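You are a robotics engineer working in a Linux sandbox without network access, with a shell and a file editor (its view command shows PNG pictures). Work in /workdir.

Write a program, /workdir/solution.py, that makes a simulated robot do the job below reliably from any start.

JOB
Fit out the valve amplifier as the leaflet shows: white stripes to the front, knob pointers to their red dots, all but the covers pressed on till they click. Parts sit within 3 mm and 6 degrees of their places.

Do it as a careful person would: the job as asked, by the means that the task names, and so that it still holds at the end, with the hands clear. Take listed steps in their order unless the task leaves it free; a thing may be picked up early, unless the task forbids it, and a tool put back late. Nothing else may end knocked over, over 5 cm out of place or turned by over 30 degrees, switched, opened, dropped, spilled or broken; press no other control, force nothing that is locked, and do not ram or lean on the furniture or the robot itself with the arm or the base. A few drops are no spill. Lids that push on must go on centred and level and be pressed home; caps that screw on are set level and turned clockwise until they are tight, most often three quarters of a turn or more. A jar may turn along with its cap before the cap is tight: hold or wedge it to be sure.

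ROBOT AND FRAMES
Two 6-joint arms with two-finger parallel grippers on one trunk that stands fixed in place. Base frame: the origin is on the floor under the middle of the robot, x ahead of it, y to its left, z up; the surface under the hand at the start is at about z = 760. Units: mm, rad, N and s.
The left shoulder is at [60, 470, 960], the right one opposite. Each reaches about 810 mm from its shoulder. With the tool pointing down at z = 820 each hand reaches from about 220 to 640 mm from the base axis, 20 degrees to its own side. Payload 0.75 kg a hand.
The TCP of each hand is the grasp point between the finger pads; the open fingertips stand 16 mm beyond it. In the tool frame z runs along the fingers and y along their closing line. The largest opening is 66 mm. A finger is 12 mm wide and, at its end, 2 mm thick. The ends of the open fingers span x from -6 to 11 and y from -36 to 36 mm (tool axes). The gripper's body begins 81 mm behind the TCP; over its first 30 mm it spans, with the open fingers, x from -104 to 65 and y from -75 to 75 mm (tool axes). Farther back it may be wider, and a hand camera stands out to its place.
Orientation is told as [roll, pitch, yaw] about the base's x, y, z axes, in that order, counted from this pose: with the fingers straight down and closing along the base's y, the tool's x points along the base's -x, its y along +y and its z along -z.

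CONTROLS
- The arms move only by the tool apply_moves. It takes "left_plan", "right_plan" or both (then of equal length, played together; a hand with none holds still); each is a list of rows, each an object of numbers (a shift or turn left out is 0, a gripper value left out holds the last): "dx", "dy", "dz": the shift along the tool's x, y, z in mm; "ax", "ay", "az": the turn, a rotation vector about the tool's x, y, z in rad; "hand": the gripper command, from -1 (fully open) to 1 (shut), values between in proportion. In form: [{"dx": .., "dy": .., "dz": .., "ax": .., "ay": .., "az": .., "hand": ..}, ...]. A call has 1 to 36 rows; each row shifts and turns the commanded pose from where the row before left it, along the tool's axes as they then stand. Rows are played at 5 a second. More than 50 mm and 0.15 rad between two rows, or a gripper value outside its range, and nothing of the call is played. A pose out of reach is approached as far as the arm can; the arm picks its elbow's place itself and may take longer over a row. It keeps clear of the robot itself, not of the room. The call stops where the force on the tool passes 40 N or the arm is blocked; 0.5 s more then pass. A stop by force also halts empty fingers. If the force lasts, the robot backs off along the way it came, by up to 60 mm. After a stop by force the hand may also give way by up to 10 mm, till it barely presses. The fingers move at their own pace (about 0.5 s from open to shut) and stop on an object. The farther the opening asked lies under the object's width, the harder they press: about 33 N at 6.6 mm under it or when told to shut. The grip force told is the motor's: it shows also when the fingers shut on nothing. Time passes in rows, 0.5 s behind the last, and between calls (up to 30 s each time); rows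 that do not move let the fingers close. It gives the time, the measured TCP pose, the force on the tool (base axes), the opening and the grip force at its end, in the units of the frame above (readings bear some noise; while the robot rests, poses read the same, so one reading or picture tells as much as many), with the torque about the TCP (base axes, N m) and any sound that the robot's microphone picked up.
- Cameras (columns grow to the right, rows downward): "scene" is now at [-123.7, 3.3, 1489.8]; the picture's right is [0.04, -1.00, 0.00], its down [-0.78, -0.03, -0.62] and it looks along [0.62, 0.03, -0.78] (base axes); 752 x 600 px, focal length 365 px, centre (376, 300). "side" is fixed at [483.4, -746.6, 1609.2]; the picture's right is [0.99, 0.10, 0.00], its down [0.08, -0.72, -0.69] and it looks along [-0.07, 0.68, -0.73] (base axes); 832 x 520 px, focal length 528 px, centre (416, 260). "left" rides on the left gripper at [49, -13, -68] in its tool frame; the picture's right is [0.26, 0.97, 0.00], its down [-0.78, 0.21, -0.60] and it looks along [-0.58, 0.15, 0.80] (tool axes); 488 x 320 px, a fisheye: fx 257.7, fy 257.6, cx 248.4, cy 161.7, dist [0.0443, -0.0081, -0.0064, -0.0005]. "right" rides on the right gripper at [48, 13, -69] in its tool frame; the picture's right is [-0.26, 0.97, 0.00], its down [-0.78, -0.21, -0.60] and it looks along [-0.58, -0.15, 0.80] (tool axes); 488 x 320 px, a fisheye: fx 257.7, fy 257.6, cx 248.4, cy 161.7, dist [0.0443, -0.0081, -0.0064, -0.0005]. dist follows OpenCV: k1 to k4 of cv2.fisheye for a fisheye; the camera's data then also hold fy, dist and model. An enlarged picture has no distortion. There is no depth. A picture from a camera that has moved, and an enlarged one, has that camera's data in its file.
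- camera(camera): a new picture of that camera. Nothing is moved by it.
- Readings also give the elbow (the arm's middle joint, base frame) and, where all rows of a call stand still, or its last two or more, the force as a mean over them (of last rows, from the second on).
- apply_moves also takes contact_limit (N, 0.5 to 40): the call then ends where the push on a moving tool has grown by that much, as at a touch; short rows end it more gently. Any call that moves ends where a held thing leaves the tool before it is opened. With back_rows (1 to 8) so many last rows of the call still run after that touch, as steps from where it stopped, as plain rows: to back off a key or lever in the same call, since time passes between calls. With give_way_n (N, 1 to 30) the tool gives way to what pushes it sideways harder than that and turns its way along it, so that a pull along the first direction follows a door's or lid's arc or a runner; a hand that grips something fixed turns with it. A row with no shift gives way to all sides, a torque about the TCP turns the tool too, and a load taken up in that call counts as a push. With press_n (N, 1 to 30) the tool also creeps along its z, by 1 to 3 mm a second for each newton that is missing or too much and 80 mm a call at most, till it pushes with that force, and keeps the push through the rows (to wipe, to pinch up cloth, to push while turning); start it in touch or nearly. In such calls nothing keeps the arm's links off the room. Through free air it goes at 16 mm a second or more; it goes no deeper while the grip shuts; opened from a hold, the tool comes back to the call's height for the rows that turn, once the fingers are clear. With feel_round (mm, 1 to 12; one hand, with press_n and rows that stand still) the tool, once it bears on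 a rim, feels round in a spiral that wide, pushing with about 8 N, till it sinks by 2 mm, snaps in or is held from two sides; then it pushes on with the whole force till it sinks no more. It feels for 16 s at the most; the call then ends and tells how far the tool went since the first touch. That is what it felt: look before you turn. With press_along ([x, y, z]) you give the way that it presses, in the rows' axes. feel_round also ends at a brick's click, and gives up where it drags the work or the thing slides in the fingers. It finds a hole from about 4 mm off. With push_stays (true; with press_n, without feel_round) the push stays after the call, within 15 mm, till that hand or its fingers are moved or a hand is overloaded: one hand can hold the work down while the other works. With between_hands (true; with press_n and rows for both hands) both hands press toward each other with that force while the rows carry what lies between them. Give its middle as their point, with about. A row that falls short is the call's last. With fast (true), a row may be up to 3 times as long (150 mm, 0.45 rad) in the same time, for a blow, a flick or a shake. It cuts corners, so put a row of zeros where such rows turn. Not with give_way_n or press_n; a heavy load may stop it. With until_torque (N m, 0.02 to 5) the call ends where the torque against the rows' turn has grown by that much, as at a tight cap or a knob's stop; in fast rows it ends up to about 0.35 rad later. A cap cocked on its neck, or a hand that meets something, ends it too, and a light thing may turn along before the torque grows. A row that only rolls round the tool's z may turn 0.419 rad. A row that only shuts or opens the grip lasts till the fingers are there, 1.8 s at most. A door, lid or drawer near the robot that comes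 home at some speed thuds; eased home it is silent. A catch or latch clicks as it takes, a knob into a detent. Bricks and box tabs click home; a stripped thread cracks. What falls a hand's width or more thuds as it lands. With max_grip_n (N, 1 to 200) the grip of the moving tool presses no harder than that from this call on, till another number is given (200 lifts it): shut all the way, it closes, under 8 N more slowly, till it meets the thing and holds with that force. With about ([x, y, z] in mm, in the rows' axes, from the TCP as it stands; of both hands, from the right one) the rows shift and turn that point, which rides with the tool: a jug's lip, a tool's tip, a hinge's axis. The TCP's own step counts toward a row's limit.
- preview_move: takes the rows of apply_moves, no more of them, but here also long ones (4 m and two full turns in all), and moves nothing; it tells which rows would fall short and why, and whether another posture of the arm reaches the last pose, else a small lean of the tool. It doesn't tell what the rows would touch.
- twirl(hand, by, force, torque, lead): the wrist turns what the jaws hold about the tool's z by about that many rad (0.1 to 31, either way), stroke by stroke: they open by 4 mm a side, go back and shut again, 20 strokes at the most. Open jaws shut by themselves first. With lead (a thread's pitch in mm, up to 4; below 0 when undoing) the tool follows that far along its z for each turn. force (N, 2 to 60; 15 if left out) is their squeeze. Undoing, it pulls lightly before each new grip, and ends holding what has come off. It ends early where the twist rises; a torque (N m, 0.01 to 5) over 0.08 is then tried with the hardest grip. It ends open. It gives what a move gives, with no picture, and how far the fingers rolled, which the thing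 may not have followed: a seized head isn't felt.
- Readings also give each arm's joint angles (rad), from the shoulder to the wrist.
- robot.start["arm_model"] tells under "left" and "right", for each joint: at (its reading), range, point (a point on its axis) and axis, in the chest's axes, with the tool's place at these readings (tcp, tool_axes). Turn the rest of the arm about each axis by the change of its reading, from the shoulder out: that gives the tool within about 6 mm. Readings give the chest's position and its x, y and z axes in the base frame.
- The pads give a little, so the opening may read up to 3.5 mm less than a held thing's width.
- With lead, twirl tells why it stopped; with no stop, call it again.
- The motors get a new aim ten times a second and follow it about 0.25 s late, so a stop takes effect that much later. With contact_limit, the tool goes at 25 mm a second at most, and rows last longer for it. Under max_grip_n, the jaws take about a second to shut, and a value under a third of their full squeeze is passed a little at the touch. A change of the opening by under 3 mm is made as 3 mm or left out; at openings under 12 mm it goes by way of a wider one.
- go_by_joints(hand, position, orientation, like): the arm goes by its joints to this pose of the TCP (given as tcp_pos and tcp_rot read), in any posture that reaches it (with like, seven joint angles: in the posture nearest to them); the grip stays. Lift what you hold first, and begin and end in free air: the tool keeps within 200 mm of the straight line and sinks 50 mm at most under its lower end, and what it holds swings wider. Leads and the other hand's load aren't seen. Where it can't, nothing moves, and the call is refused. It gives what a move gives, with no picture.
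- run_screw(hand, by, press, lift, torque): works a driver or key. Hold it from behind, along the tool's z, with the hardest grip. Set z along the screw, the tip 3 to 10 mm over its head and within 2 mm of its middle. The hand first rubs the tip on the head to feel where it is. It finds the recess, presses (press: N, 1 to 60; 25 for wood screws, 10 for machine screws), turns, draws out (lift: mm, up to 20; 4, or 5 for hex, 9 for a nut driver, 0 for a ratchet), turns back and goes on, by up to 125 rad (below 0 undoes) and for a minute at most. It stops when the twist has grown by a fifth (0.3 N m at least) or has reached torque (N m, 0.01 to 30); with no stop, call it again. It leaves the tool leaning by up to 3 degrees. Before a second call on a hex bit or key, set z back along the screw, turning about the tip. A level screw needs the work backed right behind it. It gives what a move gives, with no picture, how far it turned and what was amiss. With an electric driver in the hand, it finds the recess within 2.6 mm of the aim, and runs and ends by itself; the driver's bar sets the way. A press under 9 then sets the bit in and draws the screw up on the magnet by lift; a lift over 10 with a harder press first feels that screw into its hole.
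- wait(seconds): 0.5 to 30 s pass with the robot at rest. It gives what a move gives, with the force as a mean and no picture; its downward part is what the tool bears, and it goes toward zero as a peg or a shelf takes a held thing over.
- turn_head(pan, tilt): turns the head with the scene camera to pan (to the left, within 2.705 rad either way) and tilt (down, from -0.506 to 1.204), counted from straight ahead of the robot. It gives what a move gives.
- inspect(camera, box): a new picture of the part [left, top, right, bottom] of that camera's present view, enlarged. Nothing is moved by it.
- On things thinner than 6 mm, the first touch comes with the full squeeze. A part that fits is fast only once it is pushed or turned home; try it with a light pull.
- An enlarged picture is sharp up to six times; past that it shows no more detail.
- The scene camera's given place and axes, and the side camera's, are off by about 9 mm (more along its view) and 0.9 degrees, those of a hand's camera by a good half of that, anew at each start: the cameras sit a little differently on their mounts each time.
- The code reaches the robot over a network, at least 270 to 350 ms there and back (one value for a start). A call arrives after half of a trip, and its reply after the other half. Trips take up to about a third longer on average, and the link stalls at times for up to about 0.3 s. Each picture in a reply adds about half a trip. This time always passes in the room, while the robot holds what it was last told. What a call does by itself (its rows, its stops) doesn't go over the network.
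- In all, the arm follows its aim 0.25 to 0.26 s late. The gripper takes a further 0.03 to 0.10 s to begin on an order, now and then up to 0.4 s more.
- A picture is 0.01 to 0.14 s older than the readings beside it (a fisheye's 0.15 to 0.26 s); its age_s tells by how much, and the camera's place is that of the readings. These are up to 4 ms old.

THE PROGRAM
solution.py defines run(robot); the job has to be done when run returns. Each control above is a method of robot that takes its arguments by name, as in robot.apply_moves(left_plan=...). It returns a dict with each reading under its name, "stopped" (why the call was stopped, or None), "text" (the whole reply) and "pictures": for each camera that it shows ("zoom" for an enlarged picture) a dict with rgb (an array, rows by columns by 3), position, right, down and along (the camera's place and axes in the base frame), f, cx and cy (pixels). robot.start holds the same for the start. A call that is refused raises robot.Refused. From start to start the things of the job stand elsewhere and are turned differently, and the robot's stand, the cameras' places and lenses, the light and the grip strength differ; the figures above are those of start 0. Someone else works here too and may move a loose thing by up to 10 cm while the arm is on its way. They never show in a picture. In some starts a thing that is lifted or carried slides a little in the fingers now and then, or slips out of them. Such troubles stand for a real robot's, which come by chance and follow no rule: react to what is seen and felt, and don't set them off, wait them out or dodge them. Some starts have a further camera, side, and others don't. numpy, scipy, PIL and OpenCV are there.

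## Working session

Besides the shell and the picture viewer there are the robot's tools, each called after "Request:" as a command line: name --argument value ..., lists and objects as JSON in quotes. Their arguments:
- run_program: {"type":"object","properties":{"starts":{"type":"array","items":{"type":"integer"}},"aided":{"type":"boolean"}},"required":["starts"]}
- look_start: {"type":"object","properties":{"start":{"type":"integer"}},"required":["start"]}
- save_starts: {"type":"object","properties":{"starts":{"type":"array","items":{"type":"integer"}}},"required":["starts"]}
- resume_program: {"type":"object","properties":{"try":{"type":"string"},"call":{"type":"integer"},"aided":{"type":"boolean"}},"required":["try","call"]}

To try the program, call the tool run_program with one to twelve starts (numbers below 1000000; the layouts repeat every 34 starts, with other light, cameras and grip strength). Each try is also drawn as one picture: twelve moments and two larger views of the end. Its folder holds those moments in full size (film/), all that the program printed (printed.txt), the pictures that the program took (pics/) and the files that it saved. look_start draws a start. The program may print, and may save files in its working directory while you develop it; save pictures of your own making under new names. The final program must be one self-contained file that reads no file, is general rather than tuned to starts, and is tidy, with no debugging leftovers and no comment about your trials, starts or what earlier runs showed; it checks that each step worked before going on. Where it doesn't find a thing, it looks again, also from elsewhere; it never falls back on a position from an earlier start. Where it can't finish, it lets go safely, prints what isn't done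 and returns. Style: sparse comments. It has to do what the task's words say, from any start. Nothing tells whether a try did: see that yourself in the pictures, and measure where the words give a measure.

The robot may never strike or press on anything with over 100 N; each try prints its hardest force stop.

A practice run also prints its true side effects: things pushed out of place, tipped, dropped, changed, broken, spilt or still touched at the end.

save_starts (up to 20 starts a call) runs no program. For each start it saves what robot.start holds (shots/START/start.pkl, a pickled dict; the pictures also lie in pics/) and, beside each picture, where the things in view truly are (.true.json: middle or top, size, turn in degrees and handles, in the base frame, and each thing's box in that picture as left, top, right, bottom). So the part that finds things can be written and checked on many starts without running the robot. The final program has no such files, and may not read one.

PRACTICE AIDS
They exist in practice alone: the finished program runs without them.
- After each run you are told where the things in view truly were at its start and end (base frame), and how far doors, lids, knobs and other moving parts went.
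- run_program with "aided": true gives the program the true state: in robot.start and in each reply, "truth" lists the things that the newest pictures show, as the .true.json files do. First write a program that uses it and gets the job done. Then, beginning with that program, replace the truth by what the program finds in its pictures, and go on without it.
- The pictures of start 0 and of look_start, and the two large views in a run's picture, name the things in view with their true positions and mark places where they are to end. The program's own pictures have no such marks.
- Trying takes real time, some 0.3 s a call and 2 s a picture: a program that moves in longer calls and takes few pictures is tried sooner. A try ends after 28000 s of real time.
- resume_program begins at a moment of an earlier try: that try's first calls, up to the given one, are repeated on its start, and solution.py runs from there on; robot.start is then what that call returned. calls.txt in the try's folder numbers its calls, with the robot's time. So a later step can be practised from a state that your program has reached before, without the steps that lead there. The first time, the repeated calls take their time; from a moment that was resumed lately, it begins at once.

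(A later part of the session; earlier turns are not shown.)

Request:
run_program --starts '[1,3,4,7,9,10,14,19,23,25]'

```text
start 1: the program ran to its end; ended at 2198 s after 1314 calls; force stops 0; side effects: none; picture: runs/029_start1/film.png
truly, at the start (base frame, mm): transformer cover middle [470.0, -155.0, 792.0], turned -90.0 degrees; transformer cover middle [464.0, -254.0, 792.0], turned -1.0 degrees; power valve middle [307.0, 454.0, 811.0], turned -94.0 degrees; power valve middle [424.0, 363.0, 782.0], turned -17.0 degrees; power valve middle [393.0, 304.0, 811.0], turned -94.0 degrees; power valve middle [492.0, 370.0, 811.0], turned -94.0 degrees; driver valve middle [298.0, 310.0, 799.0], turned -94.0 degrees; driver valve middle [402.0, 448.0, 799.0], turned -94.0 degrees; rectifier valve middle [488.0, 298.0, 817.0], turned -94.0 degrees; capacitor middle [303.0, 420.0, 783.0], turned -72.0 degrees; capacitor middle [458.0, 435.0, 783.0], turned 66.0 degrees; valve shield middle [231.0, -132.0, 785.0], turned -174.0 degrees; valve shield middle [357.0, -303.0, 786.0], turned 11.0 degrees; amplifier knob middle [285.0, -140.0, 776.0], turned -90.0 degrees; amplifier knob middle [285.0, -210.0, 776.0], turned -90.0 degrees; amplifier knob middle [285.0, -280.0, 776.0], turned -90.0 degrees
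truly, at the end (base frame, mm): transformer cover middle [447.0, 179.0, 828.0], turned -90.0 degrees; transformer cover middle [446.0, -29.0, 828.0], turned -90.0 degrees; power valve middle [380.0, 44.0, 847.0], turned -91.0 degrees; power valve middle [380.0, 168.0, 847.0], turned -90.0 degrees; power valve middle [380.0, 106.0, 847.0], turned -90.0 degrees; power valve middle [380.0, -18.0, 847.0], turned -90.0 degrees; driver valve middle [316.0, 128.0, 835.0], turned -90.0 degrees; driver valve middle [316.0, 22.0, 835.0], turned -90.0 degrees; rectifier valve middle [447.0, 75.0, 853.0], turned -90.0 degrees; capacitor middle [447.0, 122.0, 837.0], turned -90.0 degrees; capacitor middle [447.0, 28.0, 837.0], turned -90.0 degrees; valve shield middle [316.0, 22.0, 838.0], turned -62.0 degrees; valve shield middle [316.0, 128.0, 838.0], turned -104.0 degrees; amplifier knob middle [314.0, 183.0, 816.0], turned -88.0 degrees; amplifier knob middle [314.0, -33.0, 816.0], turned -89.0 degrees; amplifier knob middle [314.0, 75.0, 816.0], turned -91.0 degrees

start 3: the program ran to its end; ended at 1742 s after 1057 calls; force stops 0; side effects: none; picture: runs/029_start3/film.png
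truly, at the start (base frame, mm): transformer cover middle [474.0, -333.0, 792.0], turned -105.0 degrees; transformer cover middle [474.0, -424.0, 792.0], turned -89.0 degrees; power valve middle [286.0, 266.0, 811.0], turned -87.0 degrees; power valve middle [368.0, 190.0, 811.0], turned -65.0 degrees; power valve middle [387.0, 126.0, 811.0], turned -87.0 degrees; power valve middle [479.0, 202.0, 811.0], turned -87.0 degrees; driver valve middle [292.0, 122.0, 799.0], turned -87.0 degrees; driver valve middle [381.0, 270.0, 799.0], turned -87.0 degrees; rectifier valve middle [482.0, 130.0, 817.0], turned -87.0 degrees; capacitor middle [259.0, 171.0, 783.0], turned -132.0 degrees; capacitor middle [505.0, 280.0, 783.0], turned -160.0 degrees; valve shield middle [387.0, -263.0, 786.0], turned -110.0 degrees; valve shield middle [366.0, -483.0, 786.0], turned 0.0 degrees; amplifier knob middle [287.0, -301.0, 776.0], turned -89.0 degrees; amplifier knob middle [270.0, -351.0, 776.0], turned -66.0 degrees; amplifier knob middle [289.0, -441.0, 776.0], turned -89.0 degrees
truly, at the end (base frame, mm): transformer cover middle [446.0, 28.0, 828.0], turned 180.0 degrees; transformer cover middle [447.0, -178.0, 828.0], turned -90.0 degrees; power valve middle [380.0, -44.0, 847.0], turned -90.0 degrees; power valve middle [380.0, 18.0, 847.0], turned -90.0 degrees; power valve middle [380.0, -168.0, 847.0], turned -90.0 degrees; power valve middle [380.0, -106.0, 847.0], turned -90.0 degrees; driver valve middle [316.0, -22.0, 835.0], turned -90.0 degrees; driver valve middle [316.0, -128.0, 835.0], turned -90.0 degrees; rectifier valve middle [447.0, -75.0, 853.0], turned -90.0 degrees; capacitor middle [447.0, -122.0, 837.0], turned -90.0 degrees; capacitor middle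 [447.0, -28.0, 837.0], turned -90.0 degrees; valve shield middle [316.0, -128.0, 838.0], turned -104.0 degrees; valve shield middle [316.0, -22.0, 838.0], turned -90.0 degrees; amplifier knob middle [314.0, 33.0, 816.0], turned -91.0 degrees; amplifier knob middle [314.0, -183.0, 816.0], turned -92.0 degrees; amplifier knob middle [314.0, -75.0, 816.0], turned -89.0 degrees

start 4: the program ran to its end; ended at 2192 s after 1250 calls; force stops 0; side effects: none; picture: runs/029_start4/film.png
truly, at the start (base frame, mm): transformer cover middle [531.0, -219.0, 792.0], turned -31.0 degrees; transformer cover middle [520.0, -315.0, 792.0], turned -90.0 degrees; power valve middle [335.0, 388.0, 811.0], turned -90.0 degrees; power valve middle [439.0, 300.0, 813.0], turned 72.0 degrees; power valve middle [430.0, 244.0, 811.0], turned -90.0 degrees; power valve middle [525.0, 316.0, 811.0], turned -90.0 degrees; driver valve middle [335.0, 244.0, 799.0], turned -90.0 degrees; driver valve middle [430.0, 388.0, 799.0], turned -90.0 degrees; rectifier valve middle [525.0, 244.0, 817.0], turned -90.0 degrees; capacitor middle [379.0, 311.0, 783.0], turned -110.0 degrees; capacitor middle [486.0, 401.0, 783.0], turned 20.0 degrees; valve shield middle [432.0, -146.0, 787.0], turned 80.0 degrees; valve shield middle [434.0, -260.0, 786.0], turned -62.0 degrees; amplifier knob middle [335.0, -190.0, 776.0], turned -90.0 degrees; amplifier knob middle [335.0, -260.0, 776.0], turned -90.0 degrees; amplifier knob middle [351.0, -342.0, 776.0], turned 44.0 degrees
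truly, at the end (base frame, mm): transformer cover middle [497.0, 129.0, 828.0], turned 90.0 degrees; transformer cover middle [497.0, -79.0, 828.0], turned -180.0 degrees; power valve middle [430.0, -6.0, 847.0], turned -91.0 degrees; power valve middle [430.0, 118.0, 847.0], turned -90.0 degrees; power valve middle [430.0, 56.0, 847.0], turned -89.0 degrees; power valve middle [430.0, -68.0, 847.0], turned -91.0 degrees; driver valve middle [366.0, 78.0, 835.0], turned -90.0 degrees; driver valve middle [366.0, -28.0, 835.0], turned -92.0 degrees; rectifier valve middle [497.0, 25.0, 853.0], turned -90.0 degrees; capacitor middle [497.0, -22.0, 837.0], turned -89.0 degrees; capacitor middle [497.0, 72.0, 837.0], turned -89.0 degrees; valve shield middle [366.0, -28.0, 838.0], turned -16.0 degrees; valve shield middle [366.0, 78.0, 838.0], turned -100.0 degrees; amplifier knob middle [364.0, 133.0, 816.0], turned -89.0 degrees; amplifier knob middle [364.0, -83.0, 816.0], turned -89.0 degrees; amplifier knob middle [364.0, 25.0, 816.0], turned -88.0 degrees

start 7: the program ran to its end; ended at 2350 s after 1307 calls; force stops 0; side effects: none; picture: runs/029_start7/film.png
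truly, at the start (base frame, mm): transformer cover middle [574.0, -189.0, 792.0], turned -87.0 degrees; transformer cover middle [580.0, -299.0, 792.0], turned -87.0 degrees; power valve middle [393.0, 392.0, 811.0], turned -93.0 degrees; power valve middle [484.0, 315.0, 811.0], turned -93.0 degrees; power valve middle [479.0, 243.0, 811.0], turned -93.0 degrees; power valve middle [578.0, 309.0, 811.0], turned -93.0 degrees; driver valve middle [423.0, 186.0, 775.0], turned -62.0 degrees; driver valve middle [488.0, 387.0, 799.0], turned -93.0 degrees; rectifier valve middle [560.0, 224.0, 817.0], turned 112.0 degrees; capacitor middle [417.0, 298.0, 783.0], turned -7.0 degrees; capacitor middle [536.0, 303.0, 783.0], turned 7.0 degrees; valve shield middle [474.0, -193.0, 786.0], turned -131.0 degrees; valve shield middle [513.0, -348.0, 786.0], turned 156.0 degrees; amplifier knob middle [388.0, -184.0, 776.0], turned -87.0 degrees; amplifier knob middle [402.0, -247.0, 776.0], turned -135.0 degrees; amplifier knob middle [396.0, -323.0, 776.0], turned -87.0 degrees
truly, at the end (base frame, mm): transformer cover middle [546.0, -79.0, 828.0], turned 0.0 degrees; transformer cover middle [548.0, 129.0, 828.0], turned -90.0 degrees; power valve middle [480.0, 56.0, 847.0], turned -90.0 degrees; power valve middle [480.0, -68.0, 847.0], turned -91.0 degrees; power valve middle [480.0, -6.0, 847.0], turned -90.0 degrees; power valve middle [480.0, 118.0, 847.0], turned -89.0 degrees; driver valve middle [437.0, 176.0, 775.0], turned 89.0 degrees; driver valve middle [416.0, -28.0, 835.0], turned -89.0 degrees; rectifier valve middle [547.0, 25.0, 853.0], turned -89.0 degrees; capacitor middle [547.0, -22.0, 837.0], turned -90.0 degrees; capacitor middle [547.0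, 72.0, 837.0], turned -89.0 degrees; valve shield middle [416.0, 78.0, 838.0], turned -81.0 degrees; valve shield middle [416.0, -28.0, 838.0], turned -118.0 degrees; amplifier knob middle [414.0, -83.0, 816.0], turned -89.0 degrees; amplifier knob middle [414.0, 133.0, 816.0], turned -92.0 degrees; amplifier knob middle [414.0, 25.0, 816.0], turned -90.0 degrees

start 9: the program ran to its end; ended at 2489 s after 1479 calls; force stops 0; side effects: none; picture: runs/029_start9/film.png
truly, at the start (base frame, mm): transformer cover middle [469.0, -205.0, 792.0], turned -92.0 degrees; transformer cover middle [454.0, -295.0, 792.0], turned -56.0 degrees; power valve middle [295.0, 365.0, 811.0], turned -88.0 degrees; power valve middle [393.0, 296.0, 811.0], turned -88.0 degrees; power valve middle [395.0, 224.0, 811.0], turned -88.0 degrees; power valve middle [493.0, 316.0, 813.0], turned -155.0 degrees; driver valve middle [300.0, 221.0, 799.0], turned -88.0 degrees; driver valve middle [390.0, 368.0, 799.0], turned -88.0 degrees; rectifier valve middle [490.0, 227.0, 817.0], turned -88.0 degrees; capacitor middle [316.0, 278.0, 801.0], turned -101.0 degrees; capacitor middle [443.0, 298.0, 783.0], turned -23.0 degrees; valve shield middle [354.0, -245.0, 787.0], turned -131.0 degrees; valve shield middle [373.0, -361.0, 787.0], turned 95.0 degrees; amplifier knob middle [285.0, -185.0, 776.0], turned -92.0 degrees; amplifier knob middle [283.0, -255.0, 776.0], turned -92.0 degrees; amplifier knob middle [281.0, -325.0, 776.0], turned -92.0 degrees
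truly, at the end (base frame, mm): transformer cover middle [446.0, -78.0, 828.0], turned 90.0 degrees; transformer cover middle [447.0, 128.0, 828.0], turned -89.0 degrees; power valve middle [380.0, -6.0, 847.0], turned -91.0 degrees; power valve middle [380.0, 118.0, 847.0], turned -90.0 degrees; power valve middle [380.0, -68.0, 847.0], turned -91.0 degrees; power valve middle [380.0, 56.0, 847.0], turned -90.0 degrees; driver valve middle [316.0, 78.0, 835.0], turned -90.0 degrees; driver valve middle [316.0, -28.0, 835.0], turned -91.0 degrees; rectifier valve middle [447.0, 25.0, 853.0], turned -90.0 degrees; capacitor middle [447.0, -22.0, 837.0], turned -90.0 degrees; capacitor middle [447.0, 72.0, 837.0], turned -91.0 degrees; valve shield middle [316.0, -28.0, 838.0], turned 151.0 degrees; valve shield middle [316.0, 78.0, 838.0], turned -125.0 degrees; amplifier knob middle [314.0, 133.0, 816.0], turned -87.0 degrees; amplifier knob middle [314.0, 25.0, 816.0], turned -88.0 degrees; amplifier knob middle [314.0, -83.0, 816.0], turned -90.0 degrees

start 10: the program ran to its end; ended at 2846 s after 1565 calls; force stops 0; side effects: none; picture: runs/029_start10/film.png
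truly, at the start (base frame, mm): transformer cover middle [587.0, -231.0, 792.0], turned -101.0 degrees; transformer cover middle [566.0, -339.0, 792.0], turned -101.0 degrees; power valve middle [414.0, 376.0, 811.0], turned -88.0 degrees; power valve middle [511.0, 307.0, 811.0], turned -88.0 degrees; power valve middle [467.0, 246.0, 783.0], turned 163.0 degrees; power valve middle [606.0, 310.0, 811.0], turned -88.0 degrees; driver valve middle [425.0, 249.0, 799.0], turned -158.0 degrees; driver valve middle [509.0, 379.0, 799.0], turned -88.0 degrees; rectifier valve middle [608.0, 238.0, 817.0], turned -88.0 degrees; capacitor middle [416.0, 304.0, 801.0], turned -88.0 degrees; capacitor middle [611.0, 398.0, 803.0], turned -156.0 degrees; valve shield middle [513.0, -186.0, 786.0], turned 73.0 degrees; valve shield middle [475.0, -374.0, 786.0], turned -3.0 degrees; amplifier knob middle [409.0, -181.0, 776.0], turned -101.0 degrees; amplifier knob middle [395.0, -250.0, 776.0], turned -101.0 degrees; amplifier knob middle [382.0, -318.0, 776.0], turned -101.0 degrees
truly, at the end (base frame, mm): transformer cover middle [547.0, -77.0, 828.0], turned -90.0 degrees; transformer cover middle [547.0, 129.0, 828.0], turned 0.0 degrees; power valve middle [480.0, 118.0, 847.0], turned -91.0 degrees; power valve middle [480.0, 56.0, 847.0], turned -90.0 degrees; power valve middle [480.0, -68.0, 847.0], turned -89.0 degrees; power valve middle [480.0, -6.0, 847.0], turned -90.0 degrees; driver valve middle [416.0, 78.0, 835.0], turned -89.0 degrees; driver valve middle [416.0, -28.0, 835.0], turned -89.0 degrees; rectifier valve middle [547.0, 25.0, 853.0], turned -89.0 degrees; capacitor middle [547.0, 72.0, 837.0], turned -90.0 degrees; capacitor middle [547.0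, -22.0, 837.0], turned -90.0 degrees; valve shield middle [416.0, -28.0, 838.0], turned -14.0 degrees; valve shield middle [416.0, 78.0, 838.0], turned -120.0 degrees; amplifier knob middle [414.0, 26.0, 817.0], turned -90.0 degrees; amplifier knob middle [414.0, -83.0, 816.0], turned -90.0 degrees; amplifier knob middle [414.0, 133.0, 816.0], turned -89.0 degrees

start 14: the program ran to its end; ended at 2411 s after 1445 calls; force stops 0; side effects: none; picture: runs/029_start14/film.png
truly, at the start (base frame, mm): transformer cover middle [575.0, -108.0, 792.0], turned -89.0 degrees; transformer cover middle [572.0, -199.0, 792.0], turned -165.0 degrees; power valve middle [363.0, 610.0, 775.0], turned 92.0 degrees; power valve middle [480.0, 405.0, 811.0], turned -90.0 degrees; power valve middle [465.0, 307.0, 783.0], turned 20.0 degrees; power valve middle [575.0, 405.0, 811.0], turned -90.0 degrees; driver valve middle [385.0, 333.0, 799.0], turned -90.0 degrees; driver valve middle [480.0, 477.0, 799.0], turned -90.0 degrees; rectifier valve middle [575.0, 333.0, 817.0], turned -90.0 degrees; capacitor middle [388.0, 441.0, 783.0], turned 54.0 degrees; capacitor middle [615.0, 463.0, 783.0], turned -31.0 degrees; valve shield middle [450.0, -158.0, 786.0], turned -127.0 degrees; valve shield middle [580.0, -276.0, 786.0], turned -167.0 degrees; amplifier knob middle [390.0, -96.0, 776.0], turned -89.0 degrees; amplifier knob middle [391.0, -166.0, 776.0], turned -89.0 degrees; amplifier knob middle [406.0, -222.0, 776.0], turned 19.0 degrees
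truly, at the end (base frame, mm): transformer cover middle [547.0, 228.0, 828.0], turned 0.0 degrees; transformer cover middle [547.0, 21.0, 828.0], turned -90.0 degrees; power valve middle [480.0, 156.0, 847.0], turned -89.0 degrees; power valve middle [480.0, 32.0, 847.0], turned -89.0 degrees; power valve middle [455.0, 276.0, 775.0], turned -94.0 degrees; power valve middle [480.0, 94.0, 847.0], turned -90.0 degrees; driver valve middle [416.0, 178.0, 835.0], turned -90.0 degrees; driver valve middle [416.0, 72.0, 835.0], turned -90.0 degrees; rectifier valve middle [547.0, 125.0, 853.0], turned -90.0 degrees; capacitor middle [547.0, 172.0, 837.0], turned -90.0 degrees; capacitor middle [547.0, 78.0, 837.0], turned -90.0 degrees; valve shield middle [416.0, 72.0, 838.0], turned -116.0 degrees; valve shield middle [416.0, 178.0, 838.0], turned -73.0 degrees; amplifier knob middle [414.0, 233.0, 816.0], turned -91.0 degrees; amplifier knob middle [414.0, 17.0, 816.0], turned -90.0 degrees; amplifier knob middle [414.0, 125.0, 816.0], turned -90.0 degrees

start 19: the program ran to its end; ended at 2457 s after 1491 calls; force stops 0; side effects: none; picture: runs/029_start19/film.png
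truly, at the start (base frame, mm): transformer cover middle [470.0, -223.0, 792.0], turned -90.0 degrees; transformer cover middle [469.0, -333.0, 792.0], turned -90.0 degrees; power valve middle [285.0, 377.0, 811.0], turned -90.0 degrees; power valve middle [380.0, 305.0, 811.0], turned -90.0 degrees; power valve middle [380.0, 233.0, 811.0], turned -90.0 degrees; power valve middle [475.0, 305.0, 811.0], turned -90.0 degrees; driver valve middle [285.0, 233.0, 799.0], turned -90.0 degrees; driver valve middle [380.0, 377.0, 799.0], turned -90.0 degrees; rectifier valve middle [448.0, 178.0, 778.0], turned -88.0 degrees; capacitor middle [328.0, 324.0, 783.0], turned -68.0 degrees; capacitor middle [437.0, 366.0, 783.0], turned -26.0 degrees; valve shield middle [396.0, -206.0, 786.0], turned -105.0 degrees; valve shield middle [372.0, -299.0, 786.0], turned 122.0 degrees; amplifier knob middle [285.0, -206.0, 776.0], turned -90.0 degrees; amplifier knob middle [284.0, -276.0, 776.0], turned -90.0 degrees; amplifier knob middle [275.0, -360.0, 776.0], turned -156.0 degrees
truly, at the end (base frame, mm): transformer cover middle [446.0, -79.0, 828.0], turned 90.0 degrees; transformer cover middle [447.0, 128.0, 828.0], turned 0.0 degrees; power valve middle [380.0, 118.0, 847.0], turned -90.0 degrees; power valve middle [380.0, -6.0, 847.0], turned -90.0 degrees; power valve middle [380.0, 56.0, 847.0], turned -90.0 degrees; power valve middle [380.0, -68.0, 847.0], turned -91.0 degrees; driver valve middle [316.0, 78.0, 835.0], turned -90.0 degrees; driver valve middle [316.0, -28.0, 835.0], turned -90.0 degrees; rectifier valve middle [448.0, 178.0, 778.0], turned -88.0 degrees; capacitor middle [447.0, 72.0, 837.0], turned -90.0 degrees; capacitor middle [447.0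, -22.0, 837.0], turned -89.0 degrees; valve shield middle [316.0, 78.0, 838.0], turned -100.0 degrees; valve shield middle [316.0, -28.0, 838.0], turned -92.0 degrees; amplifier knob middle [314.0, -83.0, 816.0], turned -89.0 degrees; amplifier knob middle [314.0, 133.0, 816.0], turned -90.0 degrees; amplifier knob middle [314.0, 25.0, 816.0], turned -91.0 degrees

start 23: the program ran to its end; ended at 2337 s after 1411 calls; force stops 0; side effects: none; picture: runs/029_start23/film.png
truly, at the start (base frame, mm): transformer cover middle [576.0, -261.0, 792.0], turned -90.0 degrees; transformer cover middle [577.0, -371.0, 792.0], turned -90.0 degrees; power valve middle [398.0, 294.0, 782.0], turned -61.0 degrees; power valve middle [478.0, 255.0, 811.0], turned -85.0 degrees; power valve middle [483.0, 183.0, 811.0], turned -85.0 degrees; power valve middle [572.0, 263.0, 811.0], turned -85.0 degrees; driver valve middle [389.0, 176.0, 799.0], turned -85.0 degrees; driver valve middle [472.0, 327.0, 799.0], turned -85.0 degrees; rectifier valve middle [559.0, 189.0, 817.0], turned -62.0 degrees; capacitor middle [383.0, 247.0, 801.0], turned -85.0 degrees; capacitor middle [509.0, 341.0, 783.0], turned 152.0 degrees; valve shield middle [506.0, -221.0, 786.0], turned 49.0 degrees; valve shield middle [509.0, -396.0, 786.0], turned -168.0 degrees; amplifier knob middle [406.0, -264.0, 776.0], turned -129.0 degrees; amplifier knob middle [392.0, -317.0, 776.0], turned -90.0 degrees; amplifier knob middle [395.0, -406.0, 776.0], turned 79.0 degrees
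truly, at the end (base frame, mm): transformer cover middle [547.0, -127.0, 828.0], turned -90.0 degrees; transformer cover middle [546.0, 79.0, 828.0], turned 90.0 degrees; power valve middle [480.0, -118.0, 847.0], turned -92.0 degrees; power valve middle [480.0, 68.0, 847.0], turned -90.0 degrees; power valve middle [480.0, 6.0, 847.0], turned -90.0 degrees; power valve middle [480.0, -56.0, 847.0], turned -91.0 degrees; driver valve middle [416.0, 28.0, 835.0], turned -90.0 degrees; driver valve middle [416.0, -78.0, 835.0], turned -90.0 degrees; rectifier valve middle [547.0, -25.0, 853.0], turned -90.0 degrees; capacitor middle [547.0, 22.0, 837.0], turned -90.0 degrees; capacitor middle [547.0, -72.0, 837.0], turned -90.0 degrees; valve shield middle [416.0, -78.0, 838.0], turned -89.0 degrees; valve shield middle [416.0, 28.0, 838.0], turned -100.0 degrees; amplifier knob middle [414.0, -133.0, 816.0], turned -89.0 degrees; amplifier knob middle [414.0, -25.0, 816.0], turned -89.0 degrees; amplifier knob middle [414.0, 83.0, 816.0], turned -89.0 degrees

start 25: the program ran to its end; ended at 2069 s after 1191 calls; force stops 0; side effects: amp knob2 is still touched; picture: runs/029_start25/film.png
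truly, at the start (base frame, mm): transformer cover middle [482.0, -202.0, 792.0], turned -92.0 degrees; transformer cover middle [482.0, -329.0, 792.0], turned -62.0 degrees; power valve middle [303.0, 353.0, 782.0], turned 119.0 degrees; power valve middle [380.0, 305.0, 811.0], turned -90.0 degrees; power valve middle [380.0, 233.0, 811.0], turned -90.0 degrees; power valve middle [475.0, 305.0, 811.0], turned -90.0 degrees; driver valve middle [285.0, 233.0, 799.0], turned -90.0 degrees; driver valve middle [380.0, 377.0, 799.0], turned -90.0 degrees; rectifier valve middle [498.0, 177.0, 778.0], turned -93.0 degrees; capacitor middle [326.0, 288.0, 783.0], turned 130.0 degrees; capacitor middle [502.0, 398.0, 783.0], turned -153.0 degrees; valve shield middle [419.0, -204.0, 786.0], turned -94.0 degrees; valve shield middle [387.0, -324.0, 802.0], turned -92.0 degrees; amplifier knob middle [311.0, -200.0, 776.0], turned -15.0 degrees; amplifier knob middle [295.0, -250.0, 776.0], turned -92.0 degrees; amplifier knob middle [292.0, -320.0, 776.0], turned -92.0 degrees
truly, at the end (base frame, mm): transformer cover middle [447.0, 128.0, 828.0], turned 1.0 degrees; transformer cover middle [447.0, -78.0, 828.0], turned -179.0 degrees; power valve middle [380.0, 118.0, 847.0], turned -89.0 degrees; power valve middle [380.0, 56.0, 847.0], turned -89.0 degrees; power valve middle [380.0, -68.0, 847.0], turned -91.0 degrees; power valve middle [380.0, -6.0, 847.0], turned -90.0 degrees; driver valve middle [316.0, 78.0, 835.0], turned -89.0 degrees; driver valve middle [316.0, -28.0, 835.0], turned -91.0 degrees; rectifier valve middle [447.0, 25.0, 853.0], turned -90.0 degrees; capacitor middle [447.0, -22.0, 837.0], turned -90.0 degrees; capacitor middle [447.0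, 72.0, 837.0], turned -89.0 degrees; valve shield middle [416.0, -203.0, 787.0], turned 170.0 degrees; valve shield middle [387.0, -323.0, 802.0], turned -92.0 degrees; amplifier knob middle [311.0, -200.0, 776.0], turned -15.0 degrees; amplifier knob middle [295.0, -250.0, 776.0], turned -92.0 degrees; amplifier knob middle [349.0, -120.0, 990.0], turned 22.0 degrees
```

```bash
cd /workdir && cat > dev/sum.sh <<'E'
for r in /workdir/runs/$1*; do echo "== ${r##*/} placed $(grep -c CHECK $r/notes.txt) $(tail -1 $r/notes.txt | cut -c1-40)"; grep -E "SETBACK|GAVE|SURVEY|STILL|BLOCKER|ASIDE|Trace|TEXT" $r/notes.txt | grep -v "heard: snap" | sed 's/ mats.*//' | cut -c1-${2:-130} | awk '{k=$2 $3 $4 $5 $6 $7; if(c[k]++<2)print}' | head -${3:-16}; done
E
sh dev/sum.sh 029
```

```text
== 029_start1 placed 16 [2197|132] CHECK valve shield True True 
[215|62] SURVEY missing min 0.33
[342|64] STILL? valve shield [ -22.6 -378.6 26.9] 0.69 156 4.71
[459|73] SETBACK capacitor no free way
[1340|111] SETBACK power valve the part sits in the hand otherwise than planned
[1580|118] ASIDE amplifier knob [ -71.4 -213.1 8. ] 0
== 029_start10 placed 19 [2845|154] CHECK valve shield True True 
[213|52] SURVEY missing min 0.32
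[365|54] STILL? valve shield [ -5.9 -400. 26.1] 0.58 158 5.28
[365|54] STILL? valve shield [ 31.9 -211.3 26.1] 0.1 143 0.24
[393|55] TEXT appl the left forearm leant on something, up to 42 N hardest press of base, trunk or arm so far: 38 N stopped in row
[394|55] TEXT wait the left forearm leant on something, up to 9 N hardest press of base, trunk or arm so far: 38 N
[396|55] TEXT appl the left forearm leant on something, up to 14 N hardest press of base, trunk or arm so far: 38 N stopped in row
[397|55] TEXT wait hardest press of base, trunk or arm so far: 38 N
[404|55] TEXT appl hardest press of base, trunk or arm so far: 38 N
[405|55] TEXT wait hardest press of base, trunk or arm so far: 38 N
[409|55] TEXT appl hardest press of base, trunk or arm so far: 38 N
[477|66] SURVEY missing min 0.32
[496|66] SETBACK transformer cover the part is no longer there
[923|80] STILL? capacitor [-52.8 272. 42.3] 0.79 130 4.99
[923|80] STILL? power valve [-58.5 343.8 52.3] 0.61 122 4.95
[923|80] STILL? rectifier valve [142.4 215.3 57.9] 0.63 136 4.28
[923|80] STILL? driver valve [ 36.2 351.4 40.7] 0.57 116 4.86
== 029_start14 placed 16 [2410|157] CHECK valve shield True True 
[207|60] SURVEY missing min 0.34
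[450|64] TEXT appl stopped in row 11 (right hand): the force on the tool changed by as much as was asked; the commanded pose now
[891|78] SETBACK rectifier valve the part sits in the hand otherwise than planned
[1050|84] STILL? power valve [-14.8 181.9 22.6] 0.06 151 0.47
[1165|95] SURVEY missing min 0.36
[1472|110] SETBACK power valve the fingers cannot get at the part
[1511|115] SETBACK power valve the fingers cannot get at the part
[1668|138] GAVE UP power valve the fingers cannot get at the part
== 029_start19 placed 16 [2457|156] CHECK valve shield True True 
[212|60] SURVEY missing min 0.29
[347|62] TEXT appl stopped in row 10 (right hand): the force on the tool changed by as much as was asked; the commanded pose now
[859|84] SETBACK rectifier valve the fingers cannot get at the part
[893|89] SETBACK rectifier valve the fingers cannot get at the part
[1046|110] GAVE UP rectifier valve the fingers cannot get at the part
[1533|133] ASIDE amplifier knob [ -96.5 -373.8 8. ] 0
[1590|136] SETBACK amplifier knob no way to its place was found
[1636|137] SETBACK amplifier knob no way to its place was found
[1692|140] ASIDE amplifier knob [ -71.7 -278. 8.2] 0
== 029_start23 placed 17 [2337|108] CHECK valve shield True True 
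[206|45] SURVEY missing min 0.38
[347|48] STILL? valve shield [ 26.1 -196.2 27. ] 0.66 160 4.88
[504|55] SETBACK capacitor no way to its place was found
[1660|88] SETBACK amplifier knob the part is no longer there
[1774|95] SURVEY missing min 0.42
== 029_start25 placed 12 [2068|181] GAVE UP amplifier knob no way
[212|97] SURVEY missing power valve min 0.22
[293|99] TEXT appl the left forearm leant on something, up to 74 N hardest press of base, trunk or arm so far: 33 N stopped in row
[294|99] TEXT wait the left forearm leant on something, up to 27 N hardest press of base, trunk or arm so far: 33 N
[300|99] TEXT appl hardest press of base, trunk or arm so far: 33 N
[301|99] TEXT wait hardest press of base, trunk or arm so far: 33 N
[306|99] TEXT appl hardest press of base, trunk or arm so far: 33 N
[308|99] TEXT wait hardest press of base, trunk or arm so far: 33 N
[372|117] SURVEY missing power valve min 0.22
[402|117] TEXT appl the left forearm leant on something, up to 20 N hardest press of base, trunk or arm so far: 33 N stopped in ro
[403|117] TEXT wait the left forearm leant on something, up to 13 N hardest press of base, trunk or arm so far: 33 N
[492|132] SURVEY missing min 0.22
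[537|133] SETBACK transformer cover the part sits in the hand otherwise than planned
[619|134] STILL? power valve [ 92.1 279.9 50.1] 0.58 122 4.28
[619|134] STILL? capacitor [119.1 373.1 21.2] 0.58 106 4.1
[686|136] STILL? power valve [ 92.1 279.9 50.1] 0.58 122 4.28
[1783|169] ASIDE amplifier knob [ -88.9 -346.6 7.6] 0
== 029_start3 placed 16 [1741|115] CHECK valve shield True True 
[208|59] SURVEY missing min 0.29
== 029_start4 placed 16 [2192|129] CHECK valve shield True True 
[221|71] SURVEY missing min 0.28
[866|86] STILL? valve shield [ 3.5 -170.5 27.3] 0.81 79 5.43
== 029_start7 placed 15 [2349|168] CHECK valve shield True True 
[210|65] SURVEY missing min 0.31
[628|90] BLOCKER 1 power valve [ 98.3 284. 52.6]
[660|90] ASIDE power valve [-91.1 294.3 9.7] 11
[1116|102] STILL? driver valve [-57.6 160. 16.5] 0.19 98 5.2
[1243|115] SURVEY missing min 0.31
[1680|137] SETBACK driver valve the fingers cannot get at the part
[1721|140] SETBACK driver valve the fingers cannot get at the part
[1881|156] GAVE UP driver valve the fingers cannot get at the part
== 029_start9 placed 24 [2488|140] CHECK valve shield True True 
[216|54] SURVEY missing min 0.32
[390|56] TEXT appl stopped in row 10 (right hand): the force on the tool changed by as much as was asked; the commanded pose now
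[722|87] BLOCKER 1 power valve [ 13.2 271.5 52.3]
[768|88] ASIDE power valve [-81.7 268.6 9. ] 11
[2017|128] SETBACK amplifier knob the part does not sit right
```

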